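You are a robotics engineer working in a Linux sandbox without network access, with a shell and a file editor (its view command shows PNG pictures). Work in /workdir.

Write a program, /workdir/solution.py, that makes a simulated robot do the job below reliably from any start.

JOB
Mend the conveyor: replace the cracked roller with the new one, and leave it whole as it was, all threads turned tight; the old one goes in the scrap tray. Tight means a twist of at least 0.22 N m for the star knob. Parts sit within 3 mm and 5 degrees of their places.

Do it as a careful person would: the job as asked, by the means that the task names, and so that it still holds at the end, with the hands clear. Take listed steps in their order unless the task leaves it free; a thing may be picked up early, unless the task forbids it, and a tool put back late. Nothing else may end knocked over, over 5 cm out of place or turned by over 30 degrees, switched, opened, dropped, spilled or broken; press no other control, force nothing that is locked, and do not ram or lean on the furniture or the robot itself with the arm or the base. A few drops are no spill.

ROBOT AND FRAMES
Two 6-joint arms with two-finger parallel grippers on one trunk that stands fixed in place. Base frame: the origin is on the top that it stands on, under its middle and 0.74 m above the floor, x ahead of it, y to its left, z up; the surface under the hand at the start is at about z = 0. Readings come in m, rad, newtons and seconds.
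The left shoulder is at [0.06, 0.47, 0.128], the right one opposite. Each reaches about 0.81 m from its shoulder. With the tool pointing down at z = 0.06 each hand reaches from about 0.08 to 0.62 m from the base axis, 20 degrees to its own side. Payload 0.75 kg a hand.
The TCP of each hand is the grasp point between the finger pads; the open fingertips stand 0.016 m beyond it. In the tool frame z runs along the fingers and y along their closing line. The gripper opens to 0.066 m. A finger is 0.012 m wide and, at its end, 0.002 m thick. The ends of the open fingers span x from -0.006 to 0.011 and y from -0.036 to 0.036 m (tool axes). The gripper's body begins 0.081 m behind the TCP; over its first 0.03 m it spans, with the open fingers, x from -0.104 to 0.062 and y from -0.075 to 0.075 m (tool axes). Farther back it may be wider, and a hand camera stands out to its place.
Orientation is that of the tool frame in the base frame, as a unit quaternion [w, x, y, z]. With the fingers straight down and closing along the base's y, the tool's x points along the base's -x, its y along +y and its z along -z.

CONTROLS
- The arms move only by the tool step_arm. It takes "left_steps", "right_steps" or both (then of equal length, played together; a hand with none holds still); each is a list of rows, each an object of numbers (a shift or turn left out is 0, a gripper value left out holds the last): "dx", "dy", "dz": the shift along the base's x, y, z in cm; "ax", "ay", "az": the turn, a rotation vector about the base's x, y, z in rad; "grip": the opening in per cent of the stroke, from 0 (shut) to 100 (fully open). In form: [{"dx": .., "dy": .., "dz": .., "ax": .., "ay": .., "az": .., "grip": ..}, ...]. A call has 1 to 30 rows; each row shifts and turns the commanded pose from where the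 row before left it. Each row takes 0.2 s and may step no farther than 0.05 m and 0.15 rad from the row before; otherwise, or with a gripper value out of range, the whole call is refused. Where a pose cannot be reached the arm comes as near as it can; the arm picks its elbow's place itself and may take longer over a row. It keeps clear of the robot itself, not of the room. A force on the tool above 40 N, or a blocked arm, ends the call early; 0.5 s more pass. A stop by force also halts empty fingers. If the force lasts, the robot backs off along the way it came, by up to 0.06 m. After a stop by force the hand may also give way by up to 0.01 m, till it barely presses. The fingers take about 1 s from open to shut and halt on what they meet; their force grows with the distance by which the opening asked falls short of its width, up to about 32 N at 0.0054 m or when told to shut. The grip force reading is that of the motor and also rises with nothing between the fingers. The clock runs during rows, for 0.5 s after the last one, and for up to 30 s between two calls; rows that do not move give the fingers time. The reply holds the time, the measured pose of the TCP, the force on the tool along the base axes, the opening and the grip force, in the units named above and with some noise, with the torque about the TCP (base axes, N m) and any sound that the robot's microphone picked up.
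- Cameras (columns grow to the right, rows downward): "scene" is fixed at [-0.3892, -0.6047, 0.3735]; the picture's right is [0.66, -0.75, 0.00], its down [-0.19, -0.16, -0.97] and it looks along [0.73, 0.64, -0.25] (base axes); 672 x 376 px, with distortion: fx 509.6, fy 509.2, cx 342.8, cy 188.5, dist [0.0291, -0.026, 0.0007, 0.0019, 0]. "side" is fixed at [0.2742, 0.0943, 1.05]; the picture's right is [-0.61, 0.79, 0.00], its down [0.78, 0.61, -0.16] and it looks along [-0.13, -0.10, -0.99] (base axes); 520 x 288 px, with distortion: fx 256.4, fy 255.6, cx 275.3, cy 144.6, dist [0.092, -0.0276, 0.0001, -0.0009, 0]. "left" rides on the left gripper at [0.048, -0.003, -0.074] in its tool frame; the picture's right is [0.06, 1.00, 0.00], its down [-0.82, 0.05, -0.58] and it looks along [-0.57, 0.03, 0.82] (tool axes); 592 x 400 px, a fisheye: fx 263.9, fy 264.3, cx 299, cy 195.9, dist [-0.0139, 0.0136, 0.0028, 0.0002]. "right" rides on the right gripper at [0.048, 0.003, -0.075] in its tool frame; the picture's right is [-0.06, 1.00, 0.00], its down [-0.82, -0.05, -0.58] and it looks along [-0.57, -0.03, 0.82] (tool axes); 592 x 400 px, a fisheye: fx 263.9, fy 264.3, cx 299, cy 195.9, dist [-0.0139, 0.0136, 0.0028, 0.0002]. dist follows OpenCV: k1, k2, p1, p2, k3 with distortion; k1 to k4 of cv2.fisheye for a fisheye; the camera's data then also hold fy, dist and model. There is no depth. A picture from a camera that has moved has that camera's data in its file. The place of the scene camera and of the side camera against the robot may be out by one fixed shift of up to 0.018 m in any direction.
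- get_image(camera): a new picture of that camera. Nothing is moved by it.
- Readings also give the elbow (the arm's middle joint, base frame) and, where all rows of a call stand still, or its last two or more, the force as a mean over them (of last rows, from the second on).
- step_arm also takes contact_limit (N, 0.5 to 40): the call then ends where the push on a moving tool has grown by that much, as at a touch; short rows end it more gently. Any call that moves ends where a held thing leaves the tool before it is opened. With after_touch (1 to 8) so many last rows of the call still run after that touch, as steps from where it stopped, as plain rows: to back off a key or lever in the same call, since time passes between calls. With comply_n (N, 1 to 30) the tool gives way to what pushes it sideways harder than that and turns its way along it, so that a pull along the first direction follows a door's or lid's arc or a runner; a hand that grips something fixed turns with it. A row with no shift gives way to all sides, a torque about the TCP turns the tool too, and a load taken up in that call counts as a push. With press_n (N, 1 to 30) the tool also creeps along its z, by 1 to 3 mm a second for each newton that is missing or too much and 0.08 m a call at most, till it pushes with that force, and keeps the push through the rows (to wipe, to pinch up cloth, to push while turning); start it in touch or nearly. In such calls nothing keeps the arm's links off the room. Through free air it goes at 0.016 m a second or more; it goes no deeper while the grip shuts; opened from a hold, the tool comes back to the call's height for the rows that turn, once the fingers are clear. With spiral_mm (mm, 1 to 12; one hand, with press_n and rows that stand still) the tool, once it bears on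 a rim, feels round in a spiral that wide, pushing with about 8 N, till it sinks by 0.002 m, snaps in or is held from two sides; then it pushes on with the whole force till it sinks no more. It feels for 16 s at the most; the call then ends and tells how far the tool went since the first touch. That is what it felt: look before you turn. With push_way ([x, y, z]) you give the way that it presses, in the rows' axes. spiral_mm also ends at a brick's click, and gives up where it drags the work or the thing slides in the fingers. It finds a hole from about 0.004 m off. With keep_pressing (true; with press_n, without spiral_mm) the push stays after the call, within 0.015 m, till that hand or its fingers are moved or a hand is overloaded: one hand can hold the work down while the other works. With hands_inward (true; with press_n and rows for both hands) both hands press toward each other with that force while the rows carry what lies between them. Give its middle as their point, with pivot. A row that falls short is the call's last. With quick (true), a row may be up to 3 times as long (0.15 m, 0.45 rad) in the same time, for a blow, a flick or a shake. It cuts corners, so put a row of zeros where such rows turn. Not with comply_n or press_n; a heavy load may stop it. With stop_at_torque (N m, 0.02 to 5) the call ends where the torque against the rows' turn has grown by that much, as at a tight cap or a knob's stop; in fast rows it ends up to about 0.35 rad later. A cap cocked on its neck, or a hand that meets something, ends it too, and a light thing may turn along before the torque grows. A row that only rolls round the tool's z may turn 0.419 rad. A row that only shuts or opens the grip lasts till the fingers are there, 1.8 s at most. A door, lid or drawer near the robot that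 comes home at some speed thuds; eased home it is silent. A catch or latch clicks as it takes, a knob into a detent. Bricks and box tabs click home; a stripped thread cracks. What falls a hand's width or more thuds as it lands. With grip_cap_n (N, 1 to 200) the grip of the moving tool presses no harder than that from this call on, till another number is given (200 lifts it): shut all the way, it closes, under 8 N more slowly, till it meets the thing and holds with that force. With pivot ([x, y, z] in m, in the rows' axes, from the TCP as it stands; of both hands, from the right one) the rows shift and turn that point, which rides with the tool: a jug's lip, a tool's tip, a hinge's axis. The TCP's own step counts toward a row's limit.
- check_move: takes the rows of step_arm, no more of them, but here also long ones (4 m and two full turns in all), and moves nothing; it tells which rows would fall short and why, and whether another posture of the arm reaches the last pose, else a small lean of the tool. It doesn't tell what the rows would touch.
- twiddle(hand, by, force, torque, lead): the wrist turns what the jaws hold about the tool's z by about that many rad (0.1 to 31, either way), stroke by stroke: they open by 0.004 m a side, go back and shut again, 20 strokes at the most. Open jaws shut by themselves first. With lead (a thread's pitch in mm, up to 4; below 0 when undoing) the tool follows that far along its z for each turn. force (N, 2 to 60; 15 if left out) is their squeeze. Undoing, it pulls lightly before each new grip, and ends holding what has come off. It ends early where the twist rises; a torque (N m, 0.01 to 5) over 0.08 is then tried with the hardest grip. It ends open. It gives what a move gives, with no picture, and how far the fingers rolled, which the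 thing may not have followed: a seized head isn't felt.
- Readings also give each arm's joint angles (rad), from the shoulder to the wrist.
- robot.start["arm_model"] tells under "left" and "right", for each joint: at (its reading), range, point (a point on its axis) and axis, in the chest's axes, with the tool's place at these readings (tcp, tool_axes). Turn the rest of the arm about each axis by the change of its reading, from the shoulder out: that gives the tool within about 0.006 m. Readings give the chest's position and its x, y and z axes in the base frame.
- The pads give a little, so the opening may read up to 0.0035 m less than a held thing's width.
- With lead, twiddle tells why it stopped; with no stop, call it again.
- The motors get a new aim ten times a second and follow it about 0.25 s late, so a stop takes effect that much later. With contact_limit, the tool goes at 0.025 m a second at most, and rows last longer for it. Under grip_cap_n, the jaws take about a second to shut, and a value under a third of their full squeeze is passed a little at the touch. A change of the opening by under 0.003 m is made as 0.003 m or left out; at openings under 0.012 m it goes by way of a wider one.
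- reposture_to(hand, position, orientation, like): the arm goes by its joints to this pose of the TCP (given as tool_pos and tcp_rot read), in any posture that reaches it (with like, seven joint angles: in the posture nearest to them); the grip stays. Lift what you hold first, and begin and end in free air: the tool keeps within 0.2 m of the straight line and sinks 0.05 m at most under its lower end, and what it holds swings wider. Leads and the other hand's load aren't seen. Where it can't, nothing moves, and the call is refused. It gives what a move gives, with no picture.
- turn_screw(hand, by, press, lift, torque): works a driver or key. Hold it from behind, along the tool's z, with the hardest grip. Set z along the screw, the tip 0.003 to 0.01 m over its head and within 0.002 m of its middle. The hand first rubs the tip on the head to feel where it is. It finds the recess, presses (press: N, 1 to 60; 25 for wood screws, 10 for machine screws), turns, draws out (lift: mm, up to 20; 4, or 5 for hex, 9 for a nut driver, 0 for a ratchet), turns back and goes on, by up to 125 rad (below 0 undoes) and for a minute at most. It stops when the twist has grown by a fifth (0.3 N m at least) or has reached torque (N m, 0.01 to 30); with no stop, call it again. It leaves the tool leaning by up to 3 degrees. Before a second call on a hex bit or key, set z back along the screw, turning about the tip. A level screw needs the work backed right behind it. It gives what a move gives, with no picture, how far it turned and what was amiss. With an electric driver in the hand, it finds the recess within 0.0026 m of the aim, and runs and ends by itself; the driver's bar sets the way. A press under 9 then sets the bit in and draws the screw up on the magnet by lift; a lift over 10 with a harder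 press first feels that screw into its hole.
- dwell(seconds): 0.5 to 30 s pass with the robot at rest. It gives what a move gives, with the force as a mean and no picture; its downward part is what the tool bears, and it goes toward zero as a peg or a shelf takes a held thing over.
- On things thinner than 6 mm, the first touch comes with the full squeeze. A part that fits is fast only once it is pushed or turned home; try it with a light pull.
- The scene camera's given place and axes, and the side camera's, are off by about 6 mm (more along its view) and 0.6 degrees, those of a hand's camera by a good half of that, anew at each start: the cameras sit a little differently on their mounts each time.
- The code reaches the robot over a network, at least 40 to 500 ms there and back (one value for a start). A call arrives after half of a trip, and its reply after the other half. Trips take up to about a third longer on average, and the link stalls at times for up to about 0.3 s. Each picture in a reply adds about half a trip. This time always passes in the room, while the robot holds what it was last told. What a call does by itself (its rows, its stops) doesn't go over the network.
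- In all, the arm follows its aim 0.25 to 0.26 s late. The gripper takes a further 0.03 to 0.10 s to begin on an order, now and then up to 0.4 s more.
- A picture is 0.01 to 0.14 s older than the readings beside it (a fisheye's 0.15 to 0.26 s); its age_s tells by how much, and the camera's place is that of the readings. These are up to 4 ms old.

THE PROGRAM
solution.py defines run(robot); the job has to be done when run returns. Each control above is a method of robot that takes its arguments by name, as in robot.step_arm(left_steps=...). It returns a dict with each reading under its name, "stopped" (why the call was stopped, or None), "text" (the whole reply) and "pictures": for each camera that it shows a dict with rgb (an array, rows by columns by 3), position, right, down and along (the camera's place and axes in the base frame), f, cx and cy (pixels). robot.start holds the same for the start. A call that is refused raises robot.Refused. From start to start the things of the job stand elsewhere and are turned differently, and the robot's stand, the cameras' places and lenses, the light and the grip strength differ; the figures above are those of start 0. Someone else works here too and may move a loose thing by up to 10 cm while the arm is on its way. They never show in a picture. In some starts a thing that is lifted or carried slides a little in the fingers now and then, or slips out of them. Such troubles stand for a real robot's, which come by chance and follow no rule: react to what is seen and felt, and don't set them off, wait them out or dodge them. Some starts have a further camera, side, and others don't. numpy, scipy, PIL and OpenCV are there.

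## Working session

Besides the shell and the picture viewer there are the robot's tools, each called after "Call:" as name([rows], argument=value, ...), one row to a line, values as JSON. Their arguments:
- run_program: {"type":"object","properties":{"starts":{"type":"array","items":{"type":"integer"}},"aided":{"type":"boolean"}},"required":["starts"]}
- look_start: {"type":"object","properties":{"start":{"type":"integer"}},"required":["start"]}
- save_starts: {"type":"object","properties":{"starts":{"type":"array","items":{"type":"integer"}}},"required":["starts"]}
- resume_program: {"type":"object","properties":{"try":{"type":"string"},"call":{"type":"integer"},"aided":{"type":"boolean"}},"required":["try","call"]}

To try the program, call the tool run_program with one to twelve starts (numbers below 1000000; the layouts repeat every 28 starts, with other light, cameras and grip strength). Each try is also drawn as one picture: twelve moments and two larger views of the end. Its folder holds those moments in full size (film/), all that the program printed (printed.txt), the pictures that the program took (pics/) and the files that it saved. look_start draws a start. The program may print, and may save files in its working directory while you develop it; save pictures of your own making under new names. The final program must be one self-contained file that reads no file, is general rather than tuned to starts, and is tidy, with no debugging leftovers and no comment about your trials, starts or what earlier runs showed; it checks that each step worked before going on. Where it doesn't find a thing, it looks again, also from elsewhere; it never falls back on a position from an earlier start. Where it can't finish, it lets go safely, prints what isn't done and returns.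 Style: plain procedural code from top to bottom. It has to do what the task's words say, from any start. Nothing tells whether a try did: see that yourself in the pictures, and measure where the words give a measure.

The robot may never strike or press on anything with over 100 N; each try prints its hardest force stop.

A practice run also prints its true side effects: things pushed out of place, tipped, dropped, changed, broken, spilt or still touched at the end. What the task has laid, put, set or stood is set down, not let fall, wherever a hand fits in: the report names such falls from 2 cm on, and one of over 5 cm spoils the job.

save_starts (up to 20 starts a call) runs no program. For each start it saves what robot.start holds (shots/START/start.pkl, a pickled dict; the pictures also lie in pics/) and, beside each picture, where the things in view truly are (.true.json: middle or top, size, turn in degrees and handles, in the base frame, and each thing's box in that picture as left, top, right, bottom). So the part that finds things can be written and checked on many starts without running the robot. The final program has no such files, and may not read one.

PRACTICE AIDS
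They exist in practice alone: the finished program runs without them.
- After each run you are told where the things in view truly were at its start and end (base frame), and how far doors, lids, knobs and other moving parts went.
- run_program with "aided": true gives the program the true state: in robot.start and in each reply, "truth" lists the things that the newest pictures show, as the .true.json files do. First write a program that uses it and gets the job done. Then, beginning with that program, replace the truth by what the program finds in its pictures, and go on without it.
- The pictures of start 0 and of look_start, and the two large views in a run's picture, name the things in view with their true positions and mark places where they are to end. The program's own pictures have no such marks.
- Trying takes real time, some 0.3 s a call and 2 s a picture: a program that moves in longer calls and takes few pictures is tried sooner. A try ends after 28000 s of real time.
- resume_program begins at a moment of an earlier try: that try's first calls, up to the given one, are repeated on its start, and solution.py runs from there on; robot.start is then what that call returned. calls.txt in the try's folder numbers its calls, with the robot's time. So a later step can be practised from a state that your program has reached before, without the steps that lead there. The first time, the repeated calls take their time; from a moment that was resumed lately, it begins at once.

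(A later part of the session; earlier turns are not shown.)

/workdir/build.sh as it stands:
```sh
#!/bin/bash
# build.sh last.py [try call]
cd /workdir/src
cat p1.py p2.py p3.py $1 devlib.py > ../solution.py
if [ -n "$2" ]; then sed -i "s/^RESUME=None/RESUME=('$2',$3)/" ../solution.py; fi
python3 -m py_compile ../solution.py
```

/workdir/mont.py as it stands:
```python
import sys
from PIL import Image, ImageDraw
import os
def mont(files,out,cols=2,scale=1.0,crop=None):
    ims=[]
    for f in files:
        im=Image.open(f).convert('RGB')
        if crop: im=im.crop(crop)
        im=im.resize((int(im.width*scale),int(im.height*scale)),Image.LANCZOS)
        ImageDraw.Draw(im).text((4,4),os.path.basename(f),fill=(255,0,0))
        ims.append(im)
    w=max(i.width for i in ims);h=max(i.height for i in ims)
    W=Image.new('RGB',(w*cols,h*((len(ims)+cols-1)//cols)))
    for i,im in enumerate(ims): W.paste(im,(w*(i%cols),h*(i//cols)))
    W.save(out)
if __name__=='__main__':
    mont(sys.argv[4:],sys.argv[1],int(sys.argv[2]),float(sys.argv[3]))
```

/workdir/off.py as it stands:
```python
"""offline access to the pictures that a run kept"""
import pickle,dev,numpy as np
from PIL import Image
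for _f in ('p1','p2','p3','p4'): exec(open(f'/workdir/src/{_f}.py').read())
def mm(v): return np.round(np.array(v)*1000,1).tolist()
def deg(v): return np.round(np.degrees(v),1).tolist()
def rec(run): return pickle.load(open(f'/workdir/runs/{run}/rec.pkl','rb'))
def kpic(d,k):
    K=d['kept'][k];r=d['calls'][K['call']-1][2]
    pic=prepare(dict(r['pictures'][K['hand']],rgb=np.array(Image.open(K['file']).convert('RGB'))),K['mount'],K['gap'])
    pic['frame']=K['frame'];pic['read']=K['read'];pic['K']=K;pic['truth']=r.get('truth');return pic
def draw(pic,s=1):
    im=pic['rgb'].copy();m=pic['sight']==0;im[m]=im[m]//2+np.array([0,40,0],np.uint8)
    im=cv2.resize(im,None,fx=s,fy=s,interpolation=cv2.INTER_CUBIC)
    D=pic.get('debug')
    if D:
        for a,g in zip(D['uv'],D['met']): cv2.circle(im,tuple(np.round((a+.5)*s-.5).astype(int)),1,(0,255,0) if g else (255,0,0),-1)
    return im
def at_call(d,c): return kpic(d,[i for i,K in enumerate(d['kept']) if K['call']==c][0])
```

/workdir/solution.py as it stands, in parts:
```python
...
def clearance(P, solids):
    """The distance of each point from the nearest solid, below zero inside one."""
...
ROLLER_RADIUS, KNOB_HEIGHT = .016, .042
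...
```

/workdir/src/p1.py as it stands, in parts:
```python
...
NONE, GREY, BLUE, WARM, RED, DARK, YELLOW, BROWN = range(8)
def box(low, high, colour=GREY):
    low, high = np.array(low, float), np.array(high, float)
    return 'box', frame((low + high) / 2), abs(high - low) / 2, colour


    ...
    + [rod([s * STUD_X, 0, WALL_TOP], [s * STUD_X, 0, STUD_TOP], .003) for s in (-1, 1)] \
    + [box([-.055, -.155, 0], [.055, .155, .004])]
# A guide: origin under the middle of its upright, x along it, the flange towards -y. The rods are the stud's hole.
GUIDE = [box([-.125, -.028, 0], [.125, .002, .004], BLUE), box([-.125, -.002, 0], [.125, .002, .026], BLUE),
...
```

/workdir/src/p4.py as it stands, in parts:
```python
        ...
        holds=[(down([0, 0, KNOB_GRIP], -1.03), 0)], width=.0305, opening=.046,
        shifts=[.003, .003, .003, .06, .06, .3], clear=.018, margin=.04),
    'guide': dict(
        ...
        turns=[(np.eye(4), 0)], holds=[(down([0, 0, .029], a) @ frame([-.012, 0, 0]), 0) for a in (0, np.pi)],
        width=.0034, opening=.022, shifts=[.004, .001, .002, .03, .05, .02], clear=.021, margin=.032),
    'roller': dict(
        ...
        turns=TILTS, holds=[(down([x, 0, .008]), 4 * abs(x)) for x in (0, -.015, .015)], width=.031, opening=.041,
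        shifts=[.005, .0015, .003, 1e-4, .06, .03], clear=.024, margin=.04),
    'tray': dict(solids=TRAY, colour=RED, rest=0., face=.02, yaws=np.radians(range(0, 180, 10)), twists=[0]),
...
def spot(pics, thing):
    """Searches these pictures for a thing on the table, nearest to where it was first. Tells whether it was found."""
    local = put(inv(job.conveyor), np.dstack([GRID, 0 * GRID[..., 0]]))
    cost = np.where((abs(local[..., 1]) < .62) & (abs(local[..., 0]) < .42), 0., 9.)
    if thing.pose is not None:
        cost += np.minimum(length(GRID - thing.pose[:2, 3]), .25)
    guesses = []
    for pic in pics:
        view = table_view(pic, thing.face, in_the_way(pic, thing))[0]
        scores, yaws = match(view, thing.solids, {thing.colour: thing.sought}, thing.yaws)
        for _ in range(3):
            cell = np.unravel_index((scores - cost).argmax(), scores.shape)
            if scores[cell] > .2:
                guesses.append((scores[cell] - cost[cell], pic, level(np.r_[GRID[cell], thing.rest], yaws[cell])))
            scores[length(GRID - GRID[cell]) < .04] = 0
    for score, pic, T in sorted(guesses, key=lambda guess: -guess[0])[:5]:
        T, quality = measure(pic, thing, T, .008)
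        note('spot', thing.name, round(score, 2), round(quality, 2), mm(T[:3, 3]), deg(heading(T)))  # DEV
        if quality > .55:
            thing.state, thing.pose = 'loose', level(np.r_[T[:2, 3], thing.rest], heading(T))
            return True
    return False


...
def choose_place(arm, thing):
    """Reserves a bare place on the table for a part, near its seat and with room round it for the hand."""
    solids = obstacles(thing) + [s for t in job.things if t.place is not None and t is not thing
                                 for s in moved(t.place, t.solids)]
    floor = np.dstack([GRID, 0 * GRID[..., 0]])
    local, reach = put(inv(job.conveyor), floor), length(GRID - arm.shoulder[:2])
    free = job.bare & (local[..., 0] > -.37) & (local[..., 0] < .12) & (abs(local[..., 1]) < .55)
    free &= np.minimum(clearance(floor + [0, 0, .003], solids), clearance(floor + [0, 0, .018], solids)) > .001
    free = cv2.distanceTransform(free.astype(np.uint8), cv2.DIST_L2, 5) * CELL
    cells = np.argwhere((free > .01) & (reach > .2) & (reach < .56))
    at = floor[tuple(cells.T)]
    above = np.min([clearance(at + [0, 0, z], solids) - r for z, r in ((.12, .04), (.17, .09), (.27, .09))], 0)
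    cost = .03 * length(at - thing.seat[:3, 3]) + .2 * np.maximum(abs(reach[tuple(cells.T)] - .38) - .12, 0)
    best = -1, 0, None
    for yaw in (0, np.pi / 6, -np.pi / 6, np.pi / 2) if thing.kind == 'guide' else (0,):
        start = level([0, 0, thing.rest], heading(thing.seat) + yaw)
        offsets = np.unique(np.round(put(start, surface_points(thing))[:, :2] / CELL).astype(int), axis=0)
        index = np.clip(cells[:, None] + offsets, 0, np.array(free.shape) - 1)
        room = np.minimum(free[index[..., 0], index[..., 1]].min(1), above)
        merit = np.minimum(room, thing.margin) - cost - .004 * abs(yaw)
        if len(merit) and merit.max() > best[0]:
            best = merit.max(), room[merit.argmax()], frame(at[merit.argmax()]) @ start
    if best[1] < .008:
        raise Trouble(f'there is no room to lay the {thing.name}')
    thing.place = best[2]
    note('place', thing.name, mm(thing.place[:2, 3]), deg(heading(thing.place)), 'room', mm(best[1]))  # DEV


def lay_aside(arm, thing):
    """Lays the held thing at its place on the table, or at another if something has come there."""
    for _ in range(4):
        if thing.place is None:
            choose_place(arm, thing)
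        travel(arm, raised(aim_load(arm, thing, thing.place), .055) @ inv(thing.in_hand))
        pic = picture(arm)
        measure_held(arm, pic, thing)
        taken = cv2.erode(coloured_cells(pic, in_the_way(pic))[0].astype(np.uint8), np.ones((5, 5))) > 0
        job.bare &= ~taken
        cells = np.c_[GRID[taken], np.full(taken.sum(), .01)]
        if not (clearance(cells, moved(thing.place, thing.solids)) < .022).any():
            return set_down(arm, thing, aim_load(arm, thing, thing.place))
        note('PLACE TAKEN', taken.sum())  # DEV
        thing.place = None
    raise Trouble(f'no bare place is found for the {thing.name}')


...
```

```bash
            persist(*steps[0])
            steps.pop(0)
        print('The conveyor is mended.')
    except (Trouble, robot.Refused) as trouble:
        print(f'Given up: {trouble}. Not done:',
              ', '.join(f'{step.__name__} {thing.name}'.replace('_', ' ') for step, thing in steps or []) or 'all')
    try:
        if steps:
            free_hand(job.active)
        park(job.active)
    except (Trouble, robot.Refused) as trouble:
        print(f'The hand could not be cleared: {trouble}.')
E
cat > t10.py <<'E'
exec(open('off.py').read())
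import sys,glob,time
def note(*a): print('   ',*a) if V else 0
V='-v' in sys.argv
runs=[a for a in sys.argv[1:] if a!='-v']
if len(runs)==1 and '_' not in runs[0]: runs=sorted(f[5:] for f in glob.glob(f'runs/{runs[0]}_*'))
ims=[]
def search(arm,thing): print('   NOT SPOTTED',thing.name)
for run in runs:
    d=rec(run);t=time.time()
    set_up(SimpleNamespace(start=d['start']));job.conveyor=None;job.things=[];job.active=job.arms['right']
    allp=[kpic(d,k) for k in range(6)]
    def look_round(arm,x,y): return [p for p in allp if p['K']['hand']==arm.name]
    try: steps=plan_job()
    except Trouble as e: print(run,e);continue
    N={t.name:t for t in job.things}
    tr={}
    for c in d['calls'][:24]:
        for x in c[2].get('truth',[]): tr.setdefault(x['name'],x)
    def err(x): return mm(x.pose[:2,3]-tr[x.name]['centre'][:2]) if x.pose is not None and x.name in tr else None
    C=np.array(tr['cracked roller']['centre'])+[0,.03,-.046] if tr else np.zeros(3)
    cr=N['cradle'].pose
    print(run,'conv',mm(job.conveyor[:2,3]-C[:2]),deg(heading(job.conveyor)),'new',err(N['new roller']),'tray',err(job.tray),'cradle',cr is not None and (mm(cr[:2,3]-C[:2]),deg(heading(cr))),job.fitter.name,round(time.time()-t,1))
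    fl=np.dstack([GRID,0*GRID[...,0]+.003]);im=np.repeat(job.bare[...,None],3,2).astype(np.uint8)*120+40
    im[np.minimum(clearance(fl,obstacles()),clearance(fl+[0,0,.013],obstacles()))<.001]=(255,200,0)
    for x in job.things:
        if x.place is not None: im[clearance(fl,moved(x.place,x.solids))<.001]=(0,0,255)
    im=np.ascontiguousarray(im[::-1,::-1]);cv2.putText(im,run,(5,15),0,.5,(255,255,255));ims.append(im)
while len(ims)%4: ims.append(ims[0]*0)
Image.fromarray(np.vstack([np.hstack(ims[i:i+4]) for i in range(0,len(ims),4)])).save('v/places.png')
E
python3 t10.py 016; python3 t10.py 016_start21 -v
```

```text
016_start0 conv [5.0, -3.9] 0.1 new [6.9, -7.8] tray [9.8, -5.4] cradle ([4.9, -233.0], 0.3) right 14.3
016_start1 conv [-3.4, -5.0] 0.1 new [0.8, -6.6] tray [-2.6, 0.4] cradle ([-3.7, -234.4], 0.2) right 16.0
016_start11 conv [0.8, 1.6] 1.6 new [8.3, 14.9] tray [-4.8, 6.8] cradle ([21.6, -270.4], 2.1) right 15.6
016_start12 conv [-4.8, -8.5] -0.7 new [-4.5, -10.8] tray [1.3, -4.3] cradle ([-8.4, -237.6], -0.6) right 16.2
016_start15 conv [2.0, -1.6] -1.8 new [-1.3, 2.9] tray [14.1, 3.3] cradle False right 16.8
016_start16 conv [6.3, 7.1] -0.5 new [6.6, 11.1] tray [10.6, 10.6] cradle ([5.3, -220.9], 0.8) right 15.9
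016_start2 conv [2.6, 0.4] -0.7 new [7.9, -2.6] tray [8.1, 10.5] cradle ([-0.4, -228.9], -0.7) right 17.4
   NOT SPOTTED new roller
016_start21 conv [-3.1, -1.5] 0.5 new None tray [-1.1, 11.1] cradle ([-1.0, -231.5], 0.6) right 16.0
016_start26 conv [4.3, 3.1] 0.8 new [10.1, 12.3] tray [4.2, 10.0] cradle ([-0.8, -205.5], 2.0) left 16.4
016_start3 conv [-5.2, -4.0] 0.6 new [-3.5, -18.4] tray [-6.2, -0.7] cradle ([1.3, -243.6], 0.9) right 14.6
016_start5 conv [-5.2, -5.2] 1.4 new [-1.5, -7.5] tray [-5.3, -10.2] cradle ([-0.4, -238.6], 1.1) right 14.5
016_start7 conv [3.6, 2.8] 0.5 new [10.7, 12.1] tray [2.9, 8.4] cradle ([5.7, -226.6], 1.5) left 14.8
    mount left [48.4, -5.7, -72.2]
    mount right [45.5, 0.4, -75.3]
    conveyor left 0.5 523 0.73 [181.6, -112.0, 3.6] [1.8, -0.8, 0.6]
    conveyor left 0.25 193 0.44 [179.2, -96.3, 10.1] [-3.8, 0.4, 1.0]
    conveyor right 0.47 556 0.93 [167.6, -113.0, 3.6] [1.7, 1.6, 1.0]
    conveyor right 0.43 481 0.73 [169.9, -109.4, 5.8] [1.6, 1.3, 0.7]
    error left [-0.0, -0.2, -14.2] [-1.8, 0.8, -0.1] [176.9, -121.5, 0.0] 0.5
    error right [-0.0, 0.2, 0.1] [-1.7, -1.6, -0.5] [176.9, -121.5, 0.0] 0.5
    spot cradle 0.64 0.87 [179.0, -351.5, 4.9] 0.6
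    spot new roller 0.66 0.31 [464.7, -145.5, 16.1] 60.2
    spot new roller 0.63 0.36 [459.8, -147.6, 11.1] 66.2
    spot new roller 0.63 0.34 [455.9, -151.9, 11.7] 66.8
    spot new roller 0.51 0.13 [452.4, -235.1, 16.7] 58.7
    spot new roller 0.42 0.36 [421.6, -300.9, 19.3] 87.0
   NOT SPOTTED new roller
    spot scrap tray 0.89 0.95 [267.9, 111.1, -13.7] 87.7
    place near guide [24.0, -204.0] -89.5 room 33.6
    place far guide [-64.0, -192.0] 90.5 room 32.0
    place near knob [-120.0, -160.0] 0.5 room 40.0
    place far knob [-120.0, -224.0] 0.5 room 40.0
016_start21 conv [-3.1, -1.5] 0.5 new None tray [-1.1, 11.1] cradle ([-1.0, -231.5], 0.6) right 15.7
```

```bash
cd /workdir && python3 mont.py v/m.png 3 0.85 $(ls runs/016_start21/pics/*_right.png | tail -3) $(ls runs/016_start21/pics/*_left.png | tail -3); python3 -c "
import pickle
d=pickle.load(open('runs/016_start21/rec.pkl','rb'))
for c in d['calls']:
    for x in c[2].get('truth',[]):
        if x['name'] in('new roller','scrap tray'): print(x['name'],x['centre'],x['yaw'])
" | sort | uniq -c
```

```text
     15 new roller [0.132, -0.273, 0.016] -107.0
     15 scrap tray [0.269, 0.1, 0.018] -93.0
```

View /workdir/v/m.png

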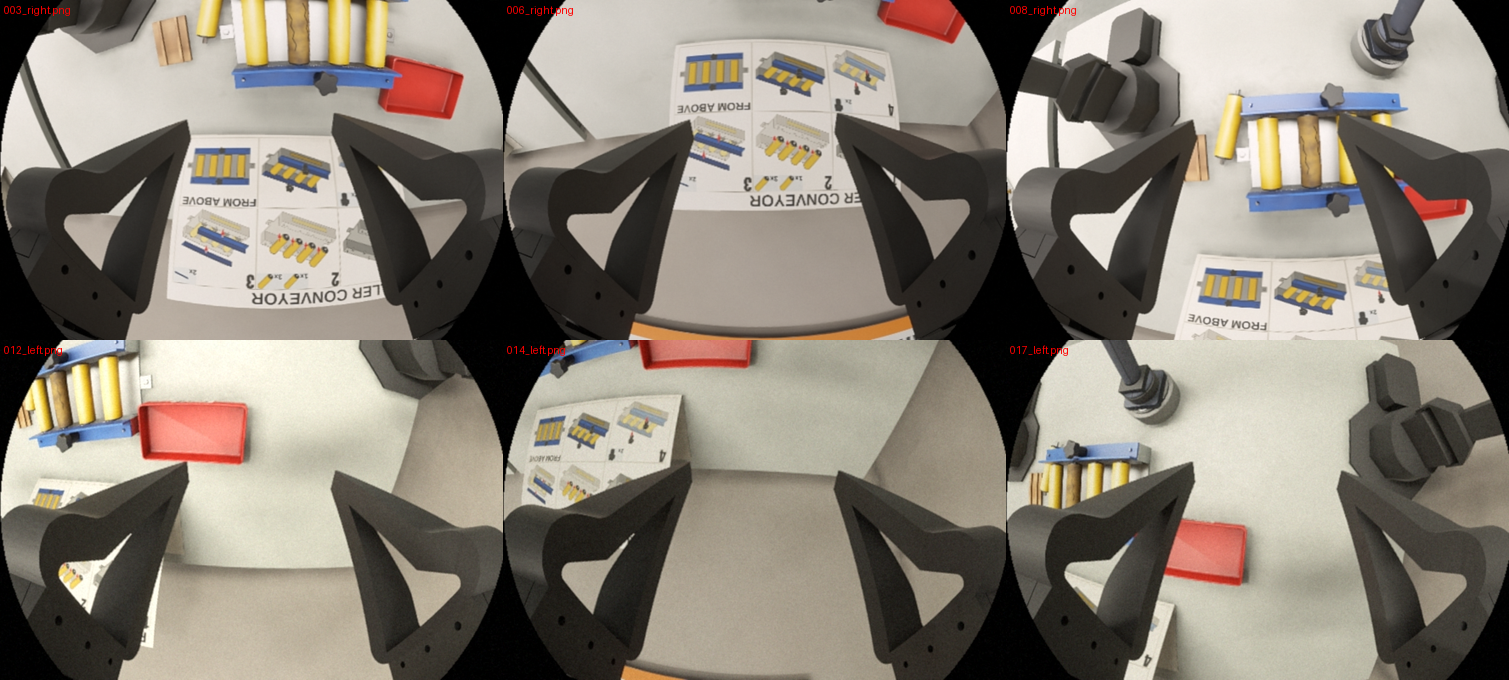

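```bash
cd /workdir && python3 - <<'E'
p=open('src/p1.py').read()
p=p.replace("    + [box([-.055, -.155, 0], [.055, .155, .004])]\n","    + [box([-.014, -.152, 0], [.014, .152, .005], NONE)]\n")
open('src/p1.py','w').write(p)
E
python3 t10.py 016_start21 016_start5 016_start15 016_start3 -v | grep -v -E "mount|conveyor|error" | cut -c1-170
```

```text
    spot cradle 0.64 0.87 [179.0, -351.5, 4.9] 0.6
    spot new roller 0.66 0.31 [464.7, -145.5, 16.1] 60.2
    spot new roller 0.63 0.36 [459.8, -147.6, 11.1] 66.2
    spot new roller 0.63 0.34 [455.9, -151.9, 11.7] 66.8
    spot new roller 0.54 0.77 [131.7, -272.0, 15.5] 163.5
    spot scrap tray 0.87 0.98 [267.5, 109.3, -12.8] 87.7
    place near guide [24.0, -204.0] -89.5 room 33.6
    place far guide [-64.0, -192.0] 90.5 room 32.0
    place near knob [-120.0, -160.0] 0.5 room 40.0
    place far knob [-120.0, -224.0] 0.5 room 40.0
016_start21 conv [-3.1, -1.5] 0.5 new [-0.3, 1.0] tray [-1.5, 9.3] cradle ([-1.0, -231.5], 0.6) right 15.9
    spot cradle 0.78 0.97 [179.6, -358.6, 0.5] 1.1
    spot new roller 1.0 0.97 [199.5, -297.5, 13.4] 0.7
    spot scrap tray 0.97 0.83 [236.7, 154.8, -23.1] 81.4
    place near guide [24.0, -208.0] -88.6 room 32.0
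    place far guide [-56.0, -184.0] 91.4 room 24.0
    place near knob [-100.0, -196.0] 1.4 room 28.0
    place far knob [252.0, -620.0] 1.4 room 40.0
016_start5 conv [-5.2, -5.2] 1.4 new [-1.5, -7.5] tray [-5.3, -10.2] cradle ([-0.4, -238.6], 1.1) right 15.3
    spot cradle 0.59 0.3 [281.6, -251.6, 8.6] 102.2
    spot cradle 0.56 0.5 [277.7, -243.6, 7.3] -1.8
    spot cradle 0.55 0.4 [270.6, -226.6, -2.7] -2.2
    spot cradle 0.43 0.39 [274.6, -250.8, 4.3] -1.5
    spot cradle 0.26 0.28 [300.0, -228.7, -3.4] -1.1
    spot new roller 0.92 0.96 [249.7, -316.1, 11.2] 162.8
    spot scrap tray 0.82 0.84 [324.1, 314.3, -7.2] 122.5
    place near guide [160.0, -120.0] -91.8 room 32.0
    place far guide [72.0, -120.0] 88.2 room 32.0
    place near knob [12.0, -148.0] -1.8 room 40.2
    place far knob [336.0, -384.0] -1.8 room 40.0
016_start15 conv [2.0, -1.6] -1.8 new [-1.3, 2.9] tray [14.1, 3.3] cradle False right 15.5
    spot cradle 0.73 0.91 [181.3, -313.6, 9.5] 0.9
    spot new roller 0.8 0.88 [37.5, -274.4, 18.0] 19.9
    spot scrap tray 0.96 0.92 [233.8, 194.3, -11.0] 110.8
    place near guide [-52.0, -168.0] -89.4 room 24.0
    place far guide [248.0, -348.0] 90.6 room 24.0
    place near knob [24.0, -148.0] 0.6 room 41.4
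    place far knob [4.0, -208.0] 0.6 room 38.4
016_start3 conv [-5.2, -4.0] 0.6 new [-3.5, -18.4] tray [-6.2, -0.7] cradle ([1.3, -243.6], 0.9) right 15.3
```

View /workdir/v/places.png

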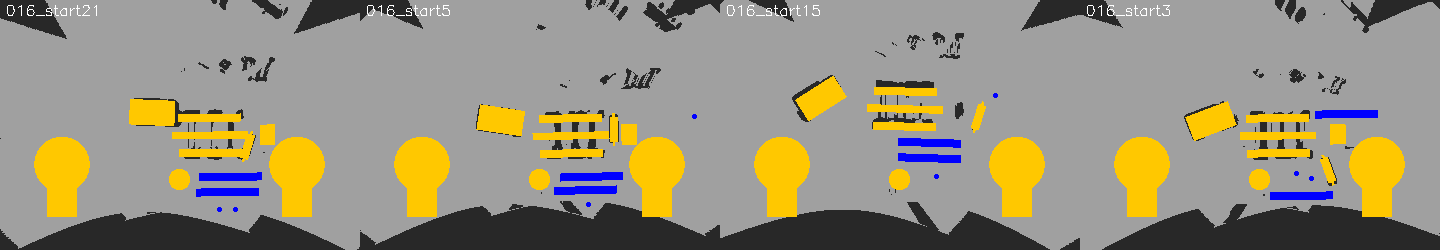

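```bash
cd /workdir && python3 - <<'E'
p=open('src/p4.py').read()
p=p.replace("    free &= np.minimum(clearance(floor + [0, 0, .003], solids), clearance(floor + [0, 0, .018], solids)) > .001\n",
"    free &= (clearance(floor + [0, 0, .003], solids) > .001) & (abs(local[..., :2]) > [.085, .125]).any(-1)\n    free &= clearance(floor + [0, 0, ROLLER_RADIUS], solids) > .001\n")
p=p.replace("clear=.018, margin=.04)","clear=.018, margin=.028)").replace("clear=.021, margin=.032)","clear=.021, margin=.028)").replace("clear=.024, margin=.04)","clear=.024, margin=.028)")
p=p.replace("        for _ in range(3):\n            cell = np.unravel","        for _ in range(4):\n            cell = np.unravel").replace("key=lambda guess: -guess[0])[:5]:","key=lambda guess: -guess[0])[:10]:")
open('src/p4.py','w').write(p)
E
./build.sh p4.py && (python3 -m pyflakes solution.py 2>&1 | head)
```

```text
python3.13: No module named pyflakes
```

Call:
run_program(starts=[28,41,35,40], aided=true)

```text
start 28: the program ran to its end; ended at 770 s after 453 calls; force stops 0; side effects: none; picture: runs/019_start28/film.png
truly, at the start (base frame, m): yellow roller middle [0.23, 0.07, 0.046], turned -90.0 degrees; yellow roller middle [0.23, 0.01, 0.046], turned -90.0 degrees; new roller middle [0.205, -0.339, 0.016], turned -60.0 degrees; yellow roller middle [0.23, -0.11, 0.046], turned -90.0 degrees; side guide middle [0.3, -0.02, 0.063], turned -90.0 degrees; side guide middle [0.16, -0.02, 0.063], turned 90.0 degrees; star knob middle [0.302, -0.021, 0.075], turned -90.0 degrees; star knob middle [0.158, -0.021, 0.075], turned -90.0 degrees; cracked roller middle [0.23, -0.05, 0.046], turned -90.0 degrees; scrap top [0.36, 0.293, 0.004], turned -60.0 degrees; leaflet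 middle [0.523, -0.06, 0.133], turned -90.0 degrees; scrap tray middle [0.36, 0.293, 0.018], turned -60.0 degrees
truly, at the end (base frame, m): yellow roller middle [0.23, 0.07, 0.046], turned -90.0 degrees; yellow roller middle [0.23, 0.01, 0.046], turned -90.0 degrees; new roller middle [0.231, -0.05, 0.045], turned -90.0 degrees; yellow roller middle [0.23, -0.11, 0.046], turned -90.0 degrees; side guide middle [0.3, -0.019, 0.063], turned -90.0 degrees; side guide middle [0.16, -0.02, 0.063], turned 90.0 degrees; star knob middle [0.302, -0.021, 0.075], turned -86.0 degrees; star knob middle [0.159, -0.02, 0.075], turned -14.0 degrees; cracked roller middle [0.342, 0.281, 0.02], turned 30.0 degrees; scrap top [0.36, 0.293, 0.004], turned -60.0 degrees; scrap tray middle [0.36, 0.293, 0.018], turned -60.0 degrees; leaflet middle [0.523, -0.06, 0.133], turned -90.0 degrees
The conveyor is mended.
real 1699 cpu 42 pics 43

start 41: the program ran to its end; ended at 980 s after 507 calls; force stops 0; side effects: none; picture: runs/019_start41/film.png
truly, at the start (base frame, m): yellow roller middle [0.28, 0.07, 0.046], turned -90.0 degrees; yellow roller middle [0.28, 0.01, 0.046], turned -90.0 degrees; new roller middle [0.299, -0.187, 0.016], turned 75.0 degrees; yellow roller middle [0.28, -0.11, 0.046], turned -90.0 degrees; side guide middle [0.35, -0.02, 0.063], turned -90.0 degrees; side guide middle [0.21, -0.02, 0.063], turned 90.0 degrees; star knob middle [0.352, -0.021, 0.075], turned -90.0 degrees; star knob middle [0.208, -0.021, 0.075], turned -90.0 degrees; cracked roller middle [0.28, -0.05, 0.046], turned -90.0 degrees; scrap top [0.364, 0.227, 0.004], turned -95.0 degrees; scrap tray middle [0.364, 0.227, 0.018], turned -95.0 degrees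; leaflet middle [0.564, 0.004, 0.133], turned -95.0 degrees
truly, at the end (base frame, m): yellow roller middle [0.28, 0.07, 0.046], turned -90.0 degrees; yellow roller middle [0.28, 0.01, 0.046], turned -90.0 degrees; new roller middle [0.28, -0.05, 0.045], turned 90.0 degrees; yellow roller middle [0.28, -0.11, 0.046], turned -90.0 degrees; side guide middle [0.35, -0.02, 0.063], turned -90.0 degrees; side guide middle [0.21, -0.02, 0.063], turned 90.0 degrees; star knob middle [0.351, -0.02, 0.075], turned -157.0 degrees; star knob middle [0.209, -0.02, 0.075], turned -14.0 degrees; cracked roller middle [0.363, 0.227, 0.02], turned 176.0 degrees; scrap top [0.364, 0.227, 0.004], turned -95.0 degrees; scrap tray middle [0.364, 0.227, 0.018], turned -95.0 degrees
The conveyor is mended.
real 2015 cpu 45 pics 50

start 35: the program ran to its end; ended at 906 s after 544 calls; force stops 0; side effects: none; picture: runs/019_start35/film.png
truly, at the start (base frame, m): yellow roller middle [0.18, 0.17, 0.046], turned -90.0 degrees; yellow roller middle [0.18, 0.11, 0.046], turned -90.0 degrees; new roller middle [0.253, -0.111, 0.016], turned 78.0 degrees; yellow roller middle [0.18, -0.01, 0.046], turned -90.0 degrees; side guide middle [0.25, 0.08, 0.063], turned -90.0 degrees; side guide middle [0.11, 0.08, 0.063], turned 90.0 degrees; star knob middle [0.252, 0.079, 0.075], turned -90.0 degrees; star knob middle [0.108, 0.079, 0.075], turned -90.0 degrees; cracked roller middle [0.18, 0.05, 0.046], turned -90.0 degrees; scrap top [0.267, 0.385, 0.004], turned -113.0 degrees; scrap tray middle [0.267, 0.385, 0.018], turned -113.0 degrees; leaflet middle [0.46, -0.017, 0.133], turned -94.0 degrees
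truly, at the end (base frame, m): yellow roller middle [0.18, 0.17, 0.046], turned -90.0 degrees; yellow roller middle [0.18, 0.11, 0.046], turned -90.0 degrees; new roller middle [0.18, 0.05, 0.045], turned 90.0 degrees; yellow roller middle [0.18, -0.01, 0.046], turned -90.0 degrees; side guide middle [0.25, 0.08, 0.063], turned -90.0 degrees; side guide middle [0.11, 0.08, 0.063], turned 90.0 degrees; star knob middle [0.253, 0.08, 0.075], turned -13.0 degrees; star knob middle [0.109, 0.08, 0.075], turned 23.0 degrees; cracked roller middle [0.273, 0.385, 0.02], turned 157.0 degrees; scrap top [0.267, 0.385, 0.004], turned -113.0 degrees; scrap tray middle [0.267, 0.385, 0.018], turned -113.0 degrees; leaflet middle [0.46, -0.017, 0.133], turned -94.0 degrees
The conveyor is mended.
real 1990 cpu 61 pics 51

start 40: the program ran to its end; ended at 735 s after 453 calls; force stops 0; side effects: none; picture: runs/019_start40/film.png
truly, at the start (base frame, m): yellow roller middle [0.33, -0.03, 0.046], turned -90.0 degrees; yellow roller middle [0.33, -0.09, 0.046], turned -90.0 degrees; new roller middle [0.483, -0.194, 0.016], turned -3.0 degrees; yellow roller middle [0.33, -0.21, 0.046], turned -90.0 degrees; side guide middle [0.4, -0.12, 0.063], turned -90.0 degrees; side guide middle [0.26, -0.12, 0.063], turned 90.0 degrees; star knob middle [0.402, -0.121, 0.075], turned -90.0 degrees; star knob middle [0.258, -0.121, 0.075], turned -90.0 degrees; cracked roller middle [0.33, -0.15, 0.046], turned -90.0 degrees; scrap top [0.303, 0.165, 0.004], turned -80.0 degrees; scrap tray middle [0.303, 0.165, 0.018], turned -80.0 degrees; leaflet middle [0.632, -0.198, 0.133], turned -91.0 degrees
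truly, at the end (base frame, m): yellow roller middle [0.33, -0.03, 0.046], turned -90.0 degrees; yellow roller middle [0.331, -0.09, 0.046], turned -90.0 degrees; new roller middle [0.33, -0.15, 0.045], turned -90.0 degrees; yellow roller middle [0.33, -0.21, 0.046], turned -90.0 degrees; side guide middle [0.4, -0.12, 0.063], turned -90.0 degrees; side guide middle [0.261, -0.12, 0.063], turned 90.0 degrees; star knob middle [0.403, -0.12, 0.075], turned -12.0 degrees; star knob middle [0.257, -0.12, 0.075], turned -155.0 degrees; cracked roller middle [0.305, 0.168, 0.02], turned 10.0 degrees; scrap top [0.303, 0.165, 0.004], turned -80.0 degrees; scrap tray middle [0.303, 0.165, 0.018], turned -80.0 degrees; leaflet middle [0.632, -0.198, 0.133], turned -91.0 degrees
The conveyor is mended.
real 1619 cpu 44 pics 44
```

```bash
cd /workdir && for s in 28 41 35 40; do echo "--- $s"; grep -E "TROUBLE|STOP|FAILED|REFUSED|TAKEN|SOUND|home|check|pull|laid" runs/019_start$s/o.txt | cut -c1-130 | awk '{$2="";printf "%s |", $0} END{print ""}'; done; awk '/put_on near/{f=1} f' runs/019_start28/o.txt | cut -c1-150 | grep -v settle
```

```text
--- 28
52  pull 5.0 0.1 [ 1.1 3.7 -26.4] |58  pull 5.0 5.6 [-0.1 -0.2 -3.6] |59  pull 11.0 12.0 [-1. -0.1 -2.3] |70  laid near knob 0.8 |105  pull 5.0 0.1 [ 1.2 2.5 -22.6] |110  pull 5.0 5.4 [ 0.7 0.9 -3.3] |111  pull 11.0 11.3 [ 0. -2.9 -2.2] |122  laid far knob 0.5 |146  laid near guide -0.9 |168  laid far guide -2.5 |201  laid cracked roller 1.7 |238  home new roller -0.5 [0.3, 0.7, -0.5] |242  check new roller 0.99 [0.5, -0.5, -0.4] [-0.0, -0.1, -0.1] |271  home far guide -0.7 [0.5, -0.4, -0.7] |275  check far guide 0.9 [1.0, -0.5, -0.1] [0.5, -0.2, -0.0] |300  home near guide -0.6 [-0.8, 0.5, -0.6] |304  check near guide 0.96 [-1.2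, -0.3, -0.6] [0.1, -0.4, -0.2] |333  home far knob 1.3 [-0.7, -0.7, 1.3] |335  pull 5.0 0.0 [ -1.1 -2.3 -19.3] |363  STOP stopped in row 10 (right hand): the torque grew by the amount asked; the commanded pose is now the measured on [2.2 |376  check far knob 0.94 [-0.5, -0.5, 2.7] [0.3, 0.0, -13.1] |403  home near knob 1.7 [-0.2, -1.4, 1.7] |405  pull 5.0 0.0 [ 1.1 6.7 -20.6] |437  STOP stopped in row 10 (right hand): the torque grew by the amount asked; the commanded pose is now the measured on [-0. |450  check near knob 0.85 [-0.2, -0.6, 1.7] [0.2, -0.1, -12.9] |
--- 41
50  pull 5.0 0.1 [ 2.2 3. -20.7] |56  pull 5.0 5.0 [ 0.8 0.6 -2.3] |57  pull 11.0 10.7 [ 0.5 1.4 -3.1] |68  laid near knob 2.2 |102  pull 5.0 0.1 [ 1.3 1.4 -13.5] |107  pull 5.0 5.1 [ 0.5 0.2 -2.6] |108  pull 11.0 10.6 [-1. -3.2 -0.5] |119  laid far knob 0.8 |141  laid near guide -0.6 |165  laid far guide 0.1 |195  laid cracked roller 1.7 |229  home new roller 0.6 [0.1, 0.6, 0.6] |233  check new roller 1.0 [0.3, 0.4, 0.0] [0.0, 0.1, -0.0] |262  home far guide 0.5 [0.3, -0.3, 0.4] |266  check far guide 0.87 [0.6, -0.1, 2.2] [-0.4, -0.3, -0.1] |279  STOP stopped in row 6 (right hand): the held thing left the tool; the commanded pose is now the measured one [ 0.4 0. |280  TROUBLE the near guide has left the fingers |307  home near guide 15.0 [1.0, 1.9, 14.9] |320  home near guide 0.8 [-1.0, -0.1, 0.8] |324  check near guide 0.99 [-1.1, 0.3, 1.1] [-0.3, -0.0, -0.1] |350  home far knob 5.5 [0.0, 0.5, 5.5] |358  home far knob 5.1 [0.1, 0.4, 5.1] |370  home far knob 6.5 [3.1, 1.2, 6.6] |383  home far knob 1.9 [-1.8, -0.3, 1.9] |385  pull 5.0 0.1 [ -2.5 -3.2 -16.8] |417  STOP stopped in row 17 (right hand): the torque grew by the amount asked; the commanded pose is now the measured on [1.7 |429  check far knob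 0.91 [-0.5, -1.4, 3.0] [0.1, 0.0, -12.4] |458  home near knob 1.4 [-0.7, -1.0, 1.4] |460  pull 5.0 0.0 [ -0.4 0.2 -22.2] |491  STOP stopped in row 10 (right hand): the torque grew by the amount asked; the commanded pose is now the measured on [ 0. |504  check near knob 0.88 [-0.2, -1.5, 2.3] [0.3, -0.3, -14.2] |
--- 35
56  pull 5.0 0.0 [ -0.4 -7.2 -16.6] |61  pull 5.0 4.2 [ 0.7 0.3 -2.9] |62  pull 11.0 11.2 [-0.1 -0.8 -2.9] |74  laid near knob -1.0 |111  pull 5.0 -0.1 [ 1.6 -3.3 -18.8] |118  pull 5.0 6.4 [-0.5 -0.4 -1.7] |119  pull 11.0 12.4 [-0.3 0.1 -3.3] |132  laid far knob -1.0 |156  laid near guide 0.1 |182  laid far guide -4.3 |209  laid cracked roller 1.2 |249  home new roller 0.2 [0.1, 0.6, 0.2] |253  check new roller 0.99 [-0.2, -0.3, 0.6] [0.0, 0.3, -0.1] |287  home far guide -3.2 [0.9, 0.2, -3.1] |291  check far guide 0.88 [0.1, -0.2, -0.8] [-0.0, 0.3, 0.1] |326  home near guide -1.0 [0.1, 0.5, -1.0] |330  check near guide 0.99 [-1.3, -0.6, -1.2] [-0.1, -0.2, 0.0] |370  home far knob 5.6 [0.6, 0.4, 5.6] |381  home far knob 6.2 [0.9, -0.0, 6.2] |390  home far knob 3.1 [2.3, -0.5, 3.1] |401  home far knob 16.4 [6.9, -2.5, 16.4] |414  home far knob 7.9 [-0.8, 0.2, 7.9] |426  home far knob 0.7 [0.2, -0.5, 0.7] |427  STOP stopped in row 7 (left hand): the torque grew by the amount asked; the commanded pose is now the measured one [ 0.2 |429  pull 5.0 0.1 [ -1.5 1.7 -15.7] |459  STOP stopped in row 26 (left hand): the torque grew by the amount asked; the commanded pose is now the measured one [ 0. |471  check far knob 0.59 [0.4, -0.2, 0.0] [0.1, 0.0, 59.5] |500  home near knob 0.5 [0.2, 1.7, 0.5] |502  pull 5.0 0.1 [ 0.7 -5.4 -25. ] |531  STOP stopped in row 14 (left hand): the torque grew by the amount asked; the commanded pose is now the measured one [ 1. |542  check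 near knob 0.75 [0.3, 1.4, 1.9] [-0.0, -0.1, 21.9] |
--- 40
49  pull 5.0 0.2 [ 2.4 5.2 -19.8] |55  pull 5.0 5.7 [ 0.4 0.3 -2.1] |56  pull 11.0 11.0 [-0.1 1. -2.7] |67  laid near knob 0.7 |103  pull 5.0 0.2 [ 2.9 2.5 -9.3] |108  pull 5.0 3.4 [ 1. 1. -2.1] |109  pull 11.0 9.1 [ 0.7 0.6 -2.6] |121  laid far knob -0.2 |141  laid near guide -0.4 |163  laid far guide -0.4 |179  TROUBLE the fingers do not get round the cracked roller |211  laid cracked roller -0.1 |244  home new roller -0.0 [0.2, 0.1, -0.0] |248  check new roller 0.99 [0.1, -0.2, -0.9] [0.0, 0.1, -0.1] |278  home far guide -1.0 [0.3, 0.2, -1.1] |282  check far guide 0.87 [0.2, 0.0, 0.1] [-0.3, -0.1, 0.1] |310  home near guide -1.0 [-0.6, 0.5, -1.0] |314  check near guide 0.96 [-0.6, 0.4, -1.2] [-0.3, -0.3, -0.2] |343  home far knob 1.3 [-0.1, -1.1, 1.3] |345  pull 5.0 0.2 [ 1.2 1.8 -15.7] |373  STOP stopped in row 7 (right hand): the torque grew by the amount asked; the commanded pose is now the measured one [1.1 |384  check far knob 0.88 [0.0, -1.3, 3.0] [0.2, -0.1, -11.8] |406  home near knob 0.5 [-1.7, 1.4, 0.5] |408  pull 5.0 0.1 [ 3.8 7.5 -25.3] |440  STOP stopped in row 26 (right hand): the torque grew by the amount asked; the commanded pose is now the measured on [-0. |451  check near knob 0.9 [-0.6, -1.1, 2.1] [0.3, 0.0, -11.1] |
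376 631.0 ===== put_on near knob
376 631.0 choose 2 of 5 room 21.0 stretch 359.7 lean [0.0, 0.0]
377 632.5 travel right room 30.7 [[305.8, -23.9, 145.7], [35.6, -131.4, 131.0]]
380 636.3 locate right 163 0.98 [-5.7, 5.8, -2.9] [2.2, -0.8, -0.0] at [-203.2, -107.3, 126.8] roll 0.1
380 636.3 look near knob 0.98 [-4.3, -3.3, 3.3] [0.1, -0.0, 1.5] True
381 637.9 choose 2 of 5 room 19.0 stretch 359.7 lean [0.0, 0.0]
382 638.8 travel right room 29.7 [[30.2, -130.5, 126.5], [31.4, -134.7, 94.3]]
384 640.0 look near knob 0.98 [-0.0, 0.2, -0.9] [0.2, -0.0, -0.6] False
384 640.0 choose 2 of 5 room 18.8 stretch 359.6 lean [0.0, 0.0]
388 646.1 grasped near knob 29.8 30.3
390 648.7 travel right room 18.0 [[32.5, -133.9, 64.7], [161.7, -23.6, 144.8]]
393 652.3 locate right 391 0.93 [-2.2, 5.4, -2.5] [2.0, -1.3, 0.0] at [-67.4, -0.3, 145.4] roll -0.2
393 652.3 held near knob 36 0.88 [-0.9, 1.4, 0.1] [0.0, -1.4, 1.0] is [-1.2, 0.7, 46.7]
395 654.9 locate right 373 0.96 [-2.1, 5.2, -2.7] [2.1, -1.2, 0.0] at [-69.9, -0.5, 124.3] roll -0.3
395 654.9 held near knob 37 0.9 [0.0, -0.1, -0.1] [0.1, -0.2, -1.1] is [-1.2, 0.6, 46.6]
399 660.4   lower 13.9 [0.2, -0.4, 13.6] [0.4 2.  1.1]
400 661.5   lower 9.9 [0.2, 0.0, 10.2] [-0.3  1.2  2.8]
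401 662.6   lower 5.9 [-0.6, 0.3, 6.8] [ 0.  -0.3  1.3]
402 663.7   lower 1.9 [-0.2, -1.3, 1.9] [-0.8 -3.6  8. ]
403 664.8   lower -2.1 [-0.3, -1.3, 1.7] [-1.3 -8.5 14.8]
403 664.8 home near knob 1.7 [-0.2, -1.4, 1.7]
404 668.6 turned 3.03 rise 5.7 [-1.3, 3.2, 53.6] gap 29.8 twist 0.05 lag 7.0 [1.2 2.8 5.1]
405 669.7 pull 5.0 0.0 [  1.1   6.7 -20.6]
410 680.9 turned 5.58 rise 4.8 [0.3, 0.0, 51.5] gap 30.8 twist 0.04 lag 13.0 [-1.5 -4.3  4.1]
415 691.9 turned 5.59 rise 3.9 [-0.3, -0.4, 49.7] gap 30.8 twist 0.06 lag 11.0 [ 1.5  7.4 -1.1]
419 702.0 turned 5.59 rise 3.1 [-0.3, 0.0, 48.3] gap 30.6 twist 0.03 lag 9.0 [-1.6 -4.   0.8]
423 712.1 turned 5.57 rise 2.2 [0.1, 0.2, 47.3] gap 30.8 twist 0.08 lag 13.0 [ 2.2  7.5 -1.2]
426 721.0 turned 5.59 rise 1.3 [-0.9, 0.0, 48.4] gap 30.8 twist 0.07 lag 11.0 [-0.3 -1.8 -0.6]
431 736.8 turned 5.58 rise 0.4 [0.9, 0.2, 45.4] gap 30.4 twist 0.04 lag 9.0 [-0.3 -3.9  4.4]
437 748.5 STOP stopped in row 10 (right hand): the torque grew by the amount asked; the commanded pose is now the measured on [-0.3 -0.9  0.7] -0.2
438 749.4 turned 1.34 rise 0.2 [-0.3, 1.9, 46.4] gap 30.3 twist 0.01 lag 4.3 [-0.1  1.7  1.2]
439 750.2 turned 0.03 rise 0.2 [-0.4, 1.9, 46.4] gap 30.3 twist 0.24 lag 28.3 [-0.4 -0.7  0.1]
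440 751.1 turned 0.04 rise 0.2 [-0.3, 1.9, 46.4] gap 30.3 twist 0.27 lag 34.3 [ 0.1 -1.7 -2.5]
441 752.0 turned 0.04 rise 0.2 [-0.2, 1.9, 46.4] gap 30.3 twist 0.32 lag 41.3 [0.3 1.5 2.4]
442 753.1 turned 0.05 rise 0.1 [-0.2, 1.8, 46.4] gap 30.3 twist 0.28 lag 40.3 [ 0.2 -1.2 -0.9]
443 754.0 turned 0.04 rise 0.1 [-0.2, 1.8, 46.3] gap 30.3 twist 0.45 lag 53.3 [ 0.5 -2.5 -0.2]
444 754.8 turned 0.02 rise 0.1 [-0.2, 1.8, 46.3] gap 30.3 twist 0.44 lag 51.3 [ 0.1 -3.8 -0.3]
448 760.4 travel right room 36.5 [[163.1, -20.1, 146.3], [162.3, -23.4, 146.0]]
450 762.9 locate right 438 0.95 [-2.3, 5.3, -2.4] [2.1, -1.2, 0.1] at [-70.9, 0.3, 146.4] roll -0.2
450 762.9 check near knob 0.85 [-0.2, -0.6, 1.7] [0.2, -0.1, -12.9]
451 765.0 travel right room 39.1 [[163.4, -22.9, 146.6], [250.0, -380.0, 240.0]]
```

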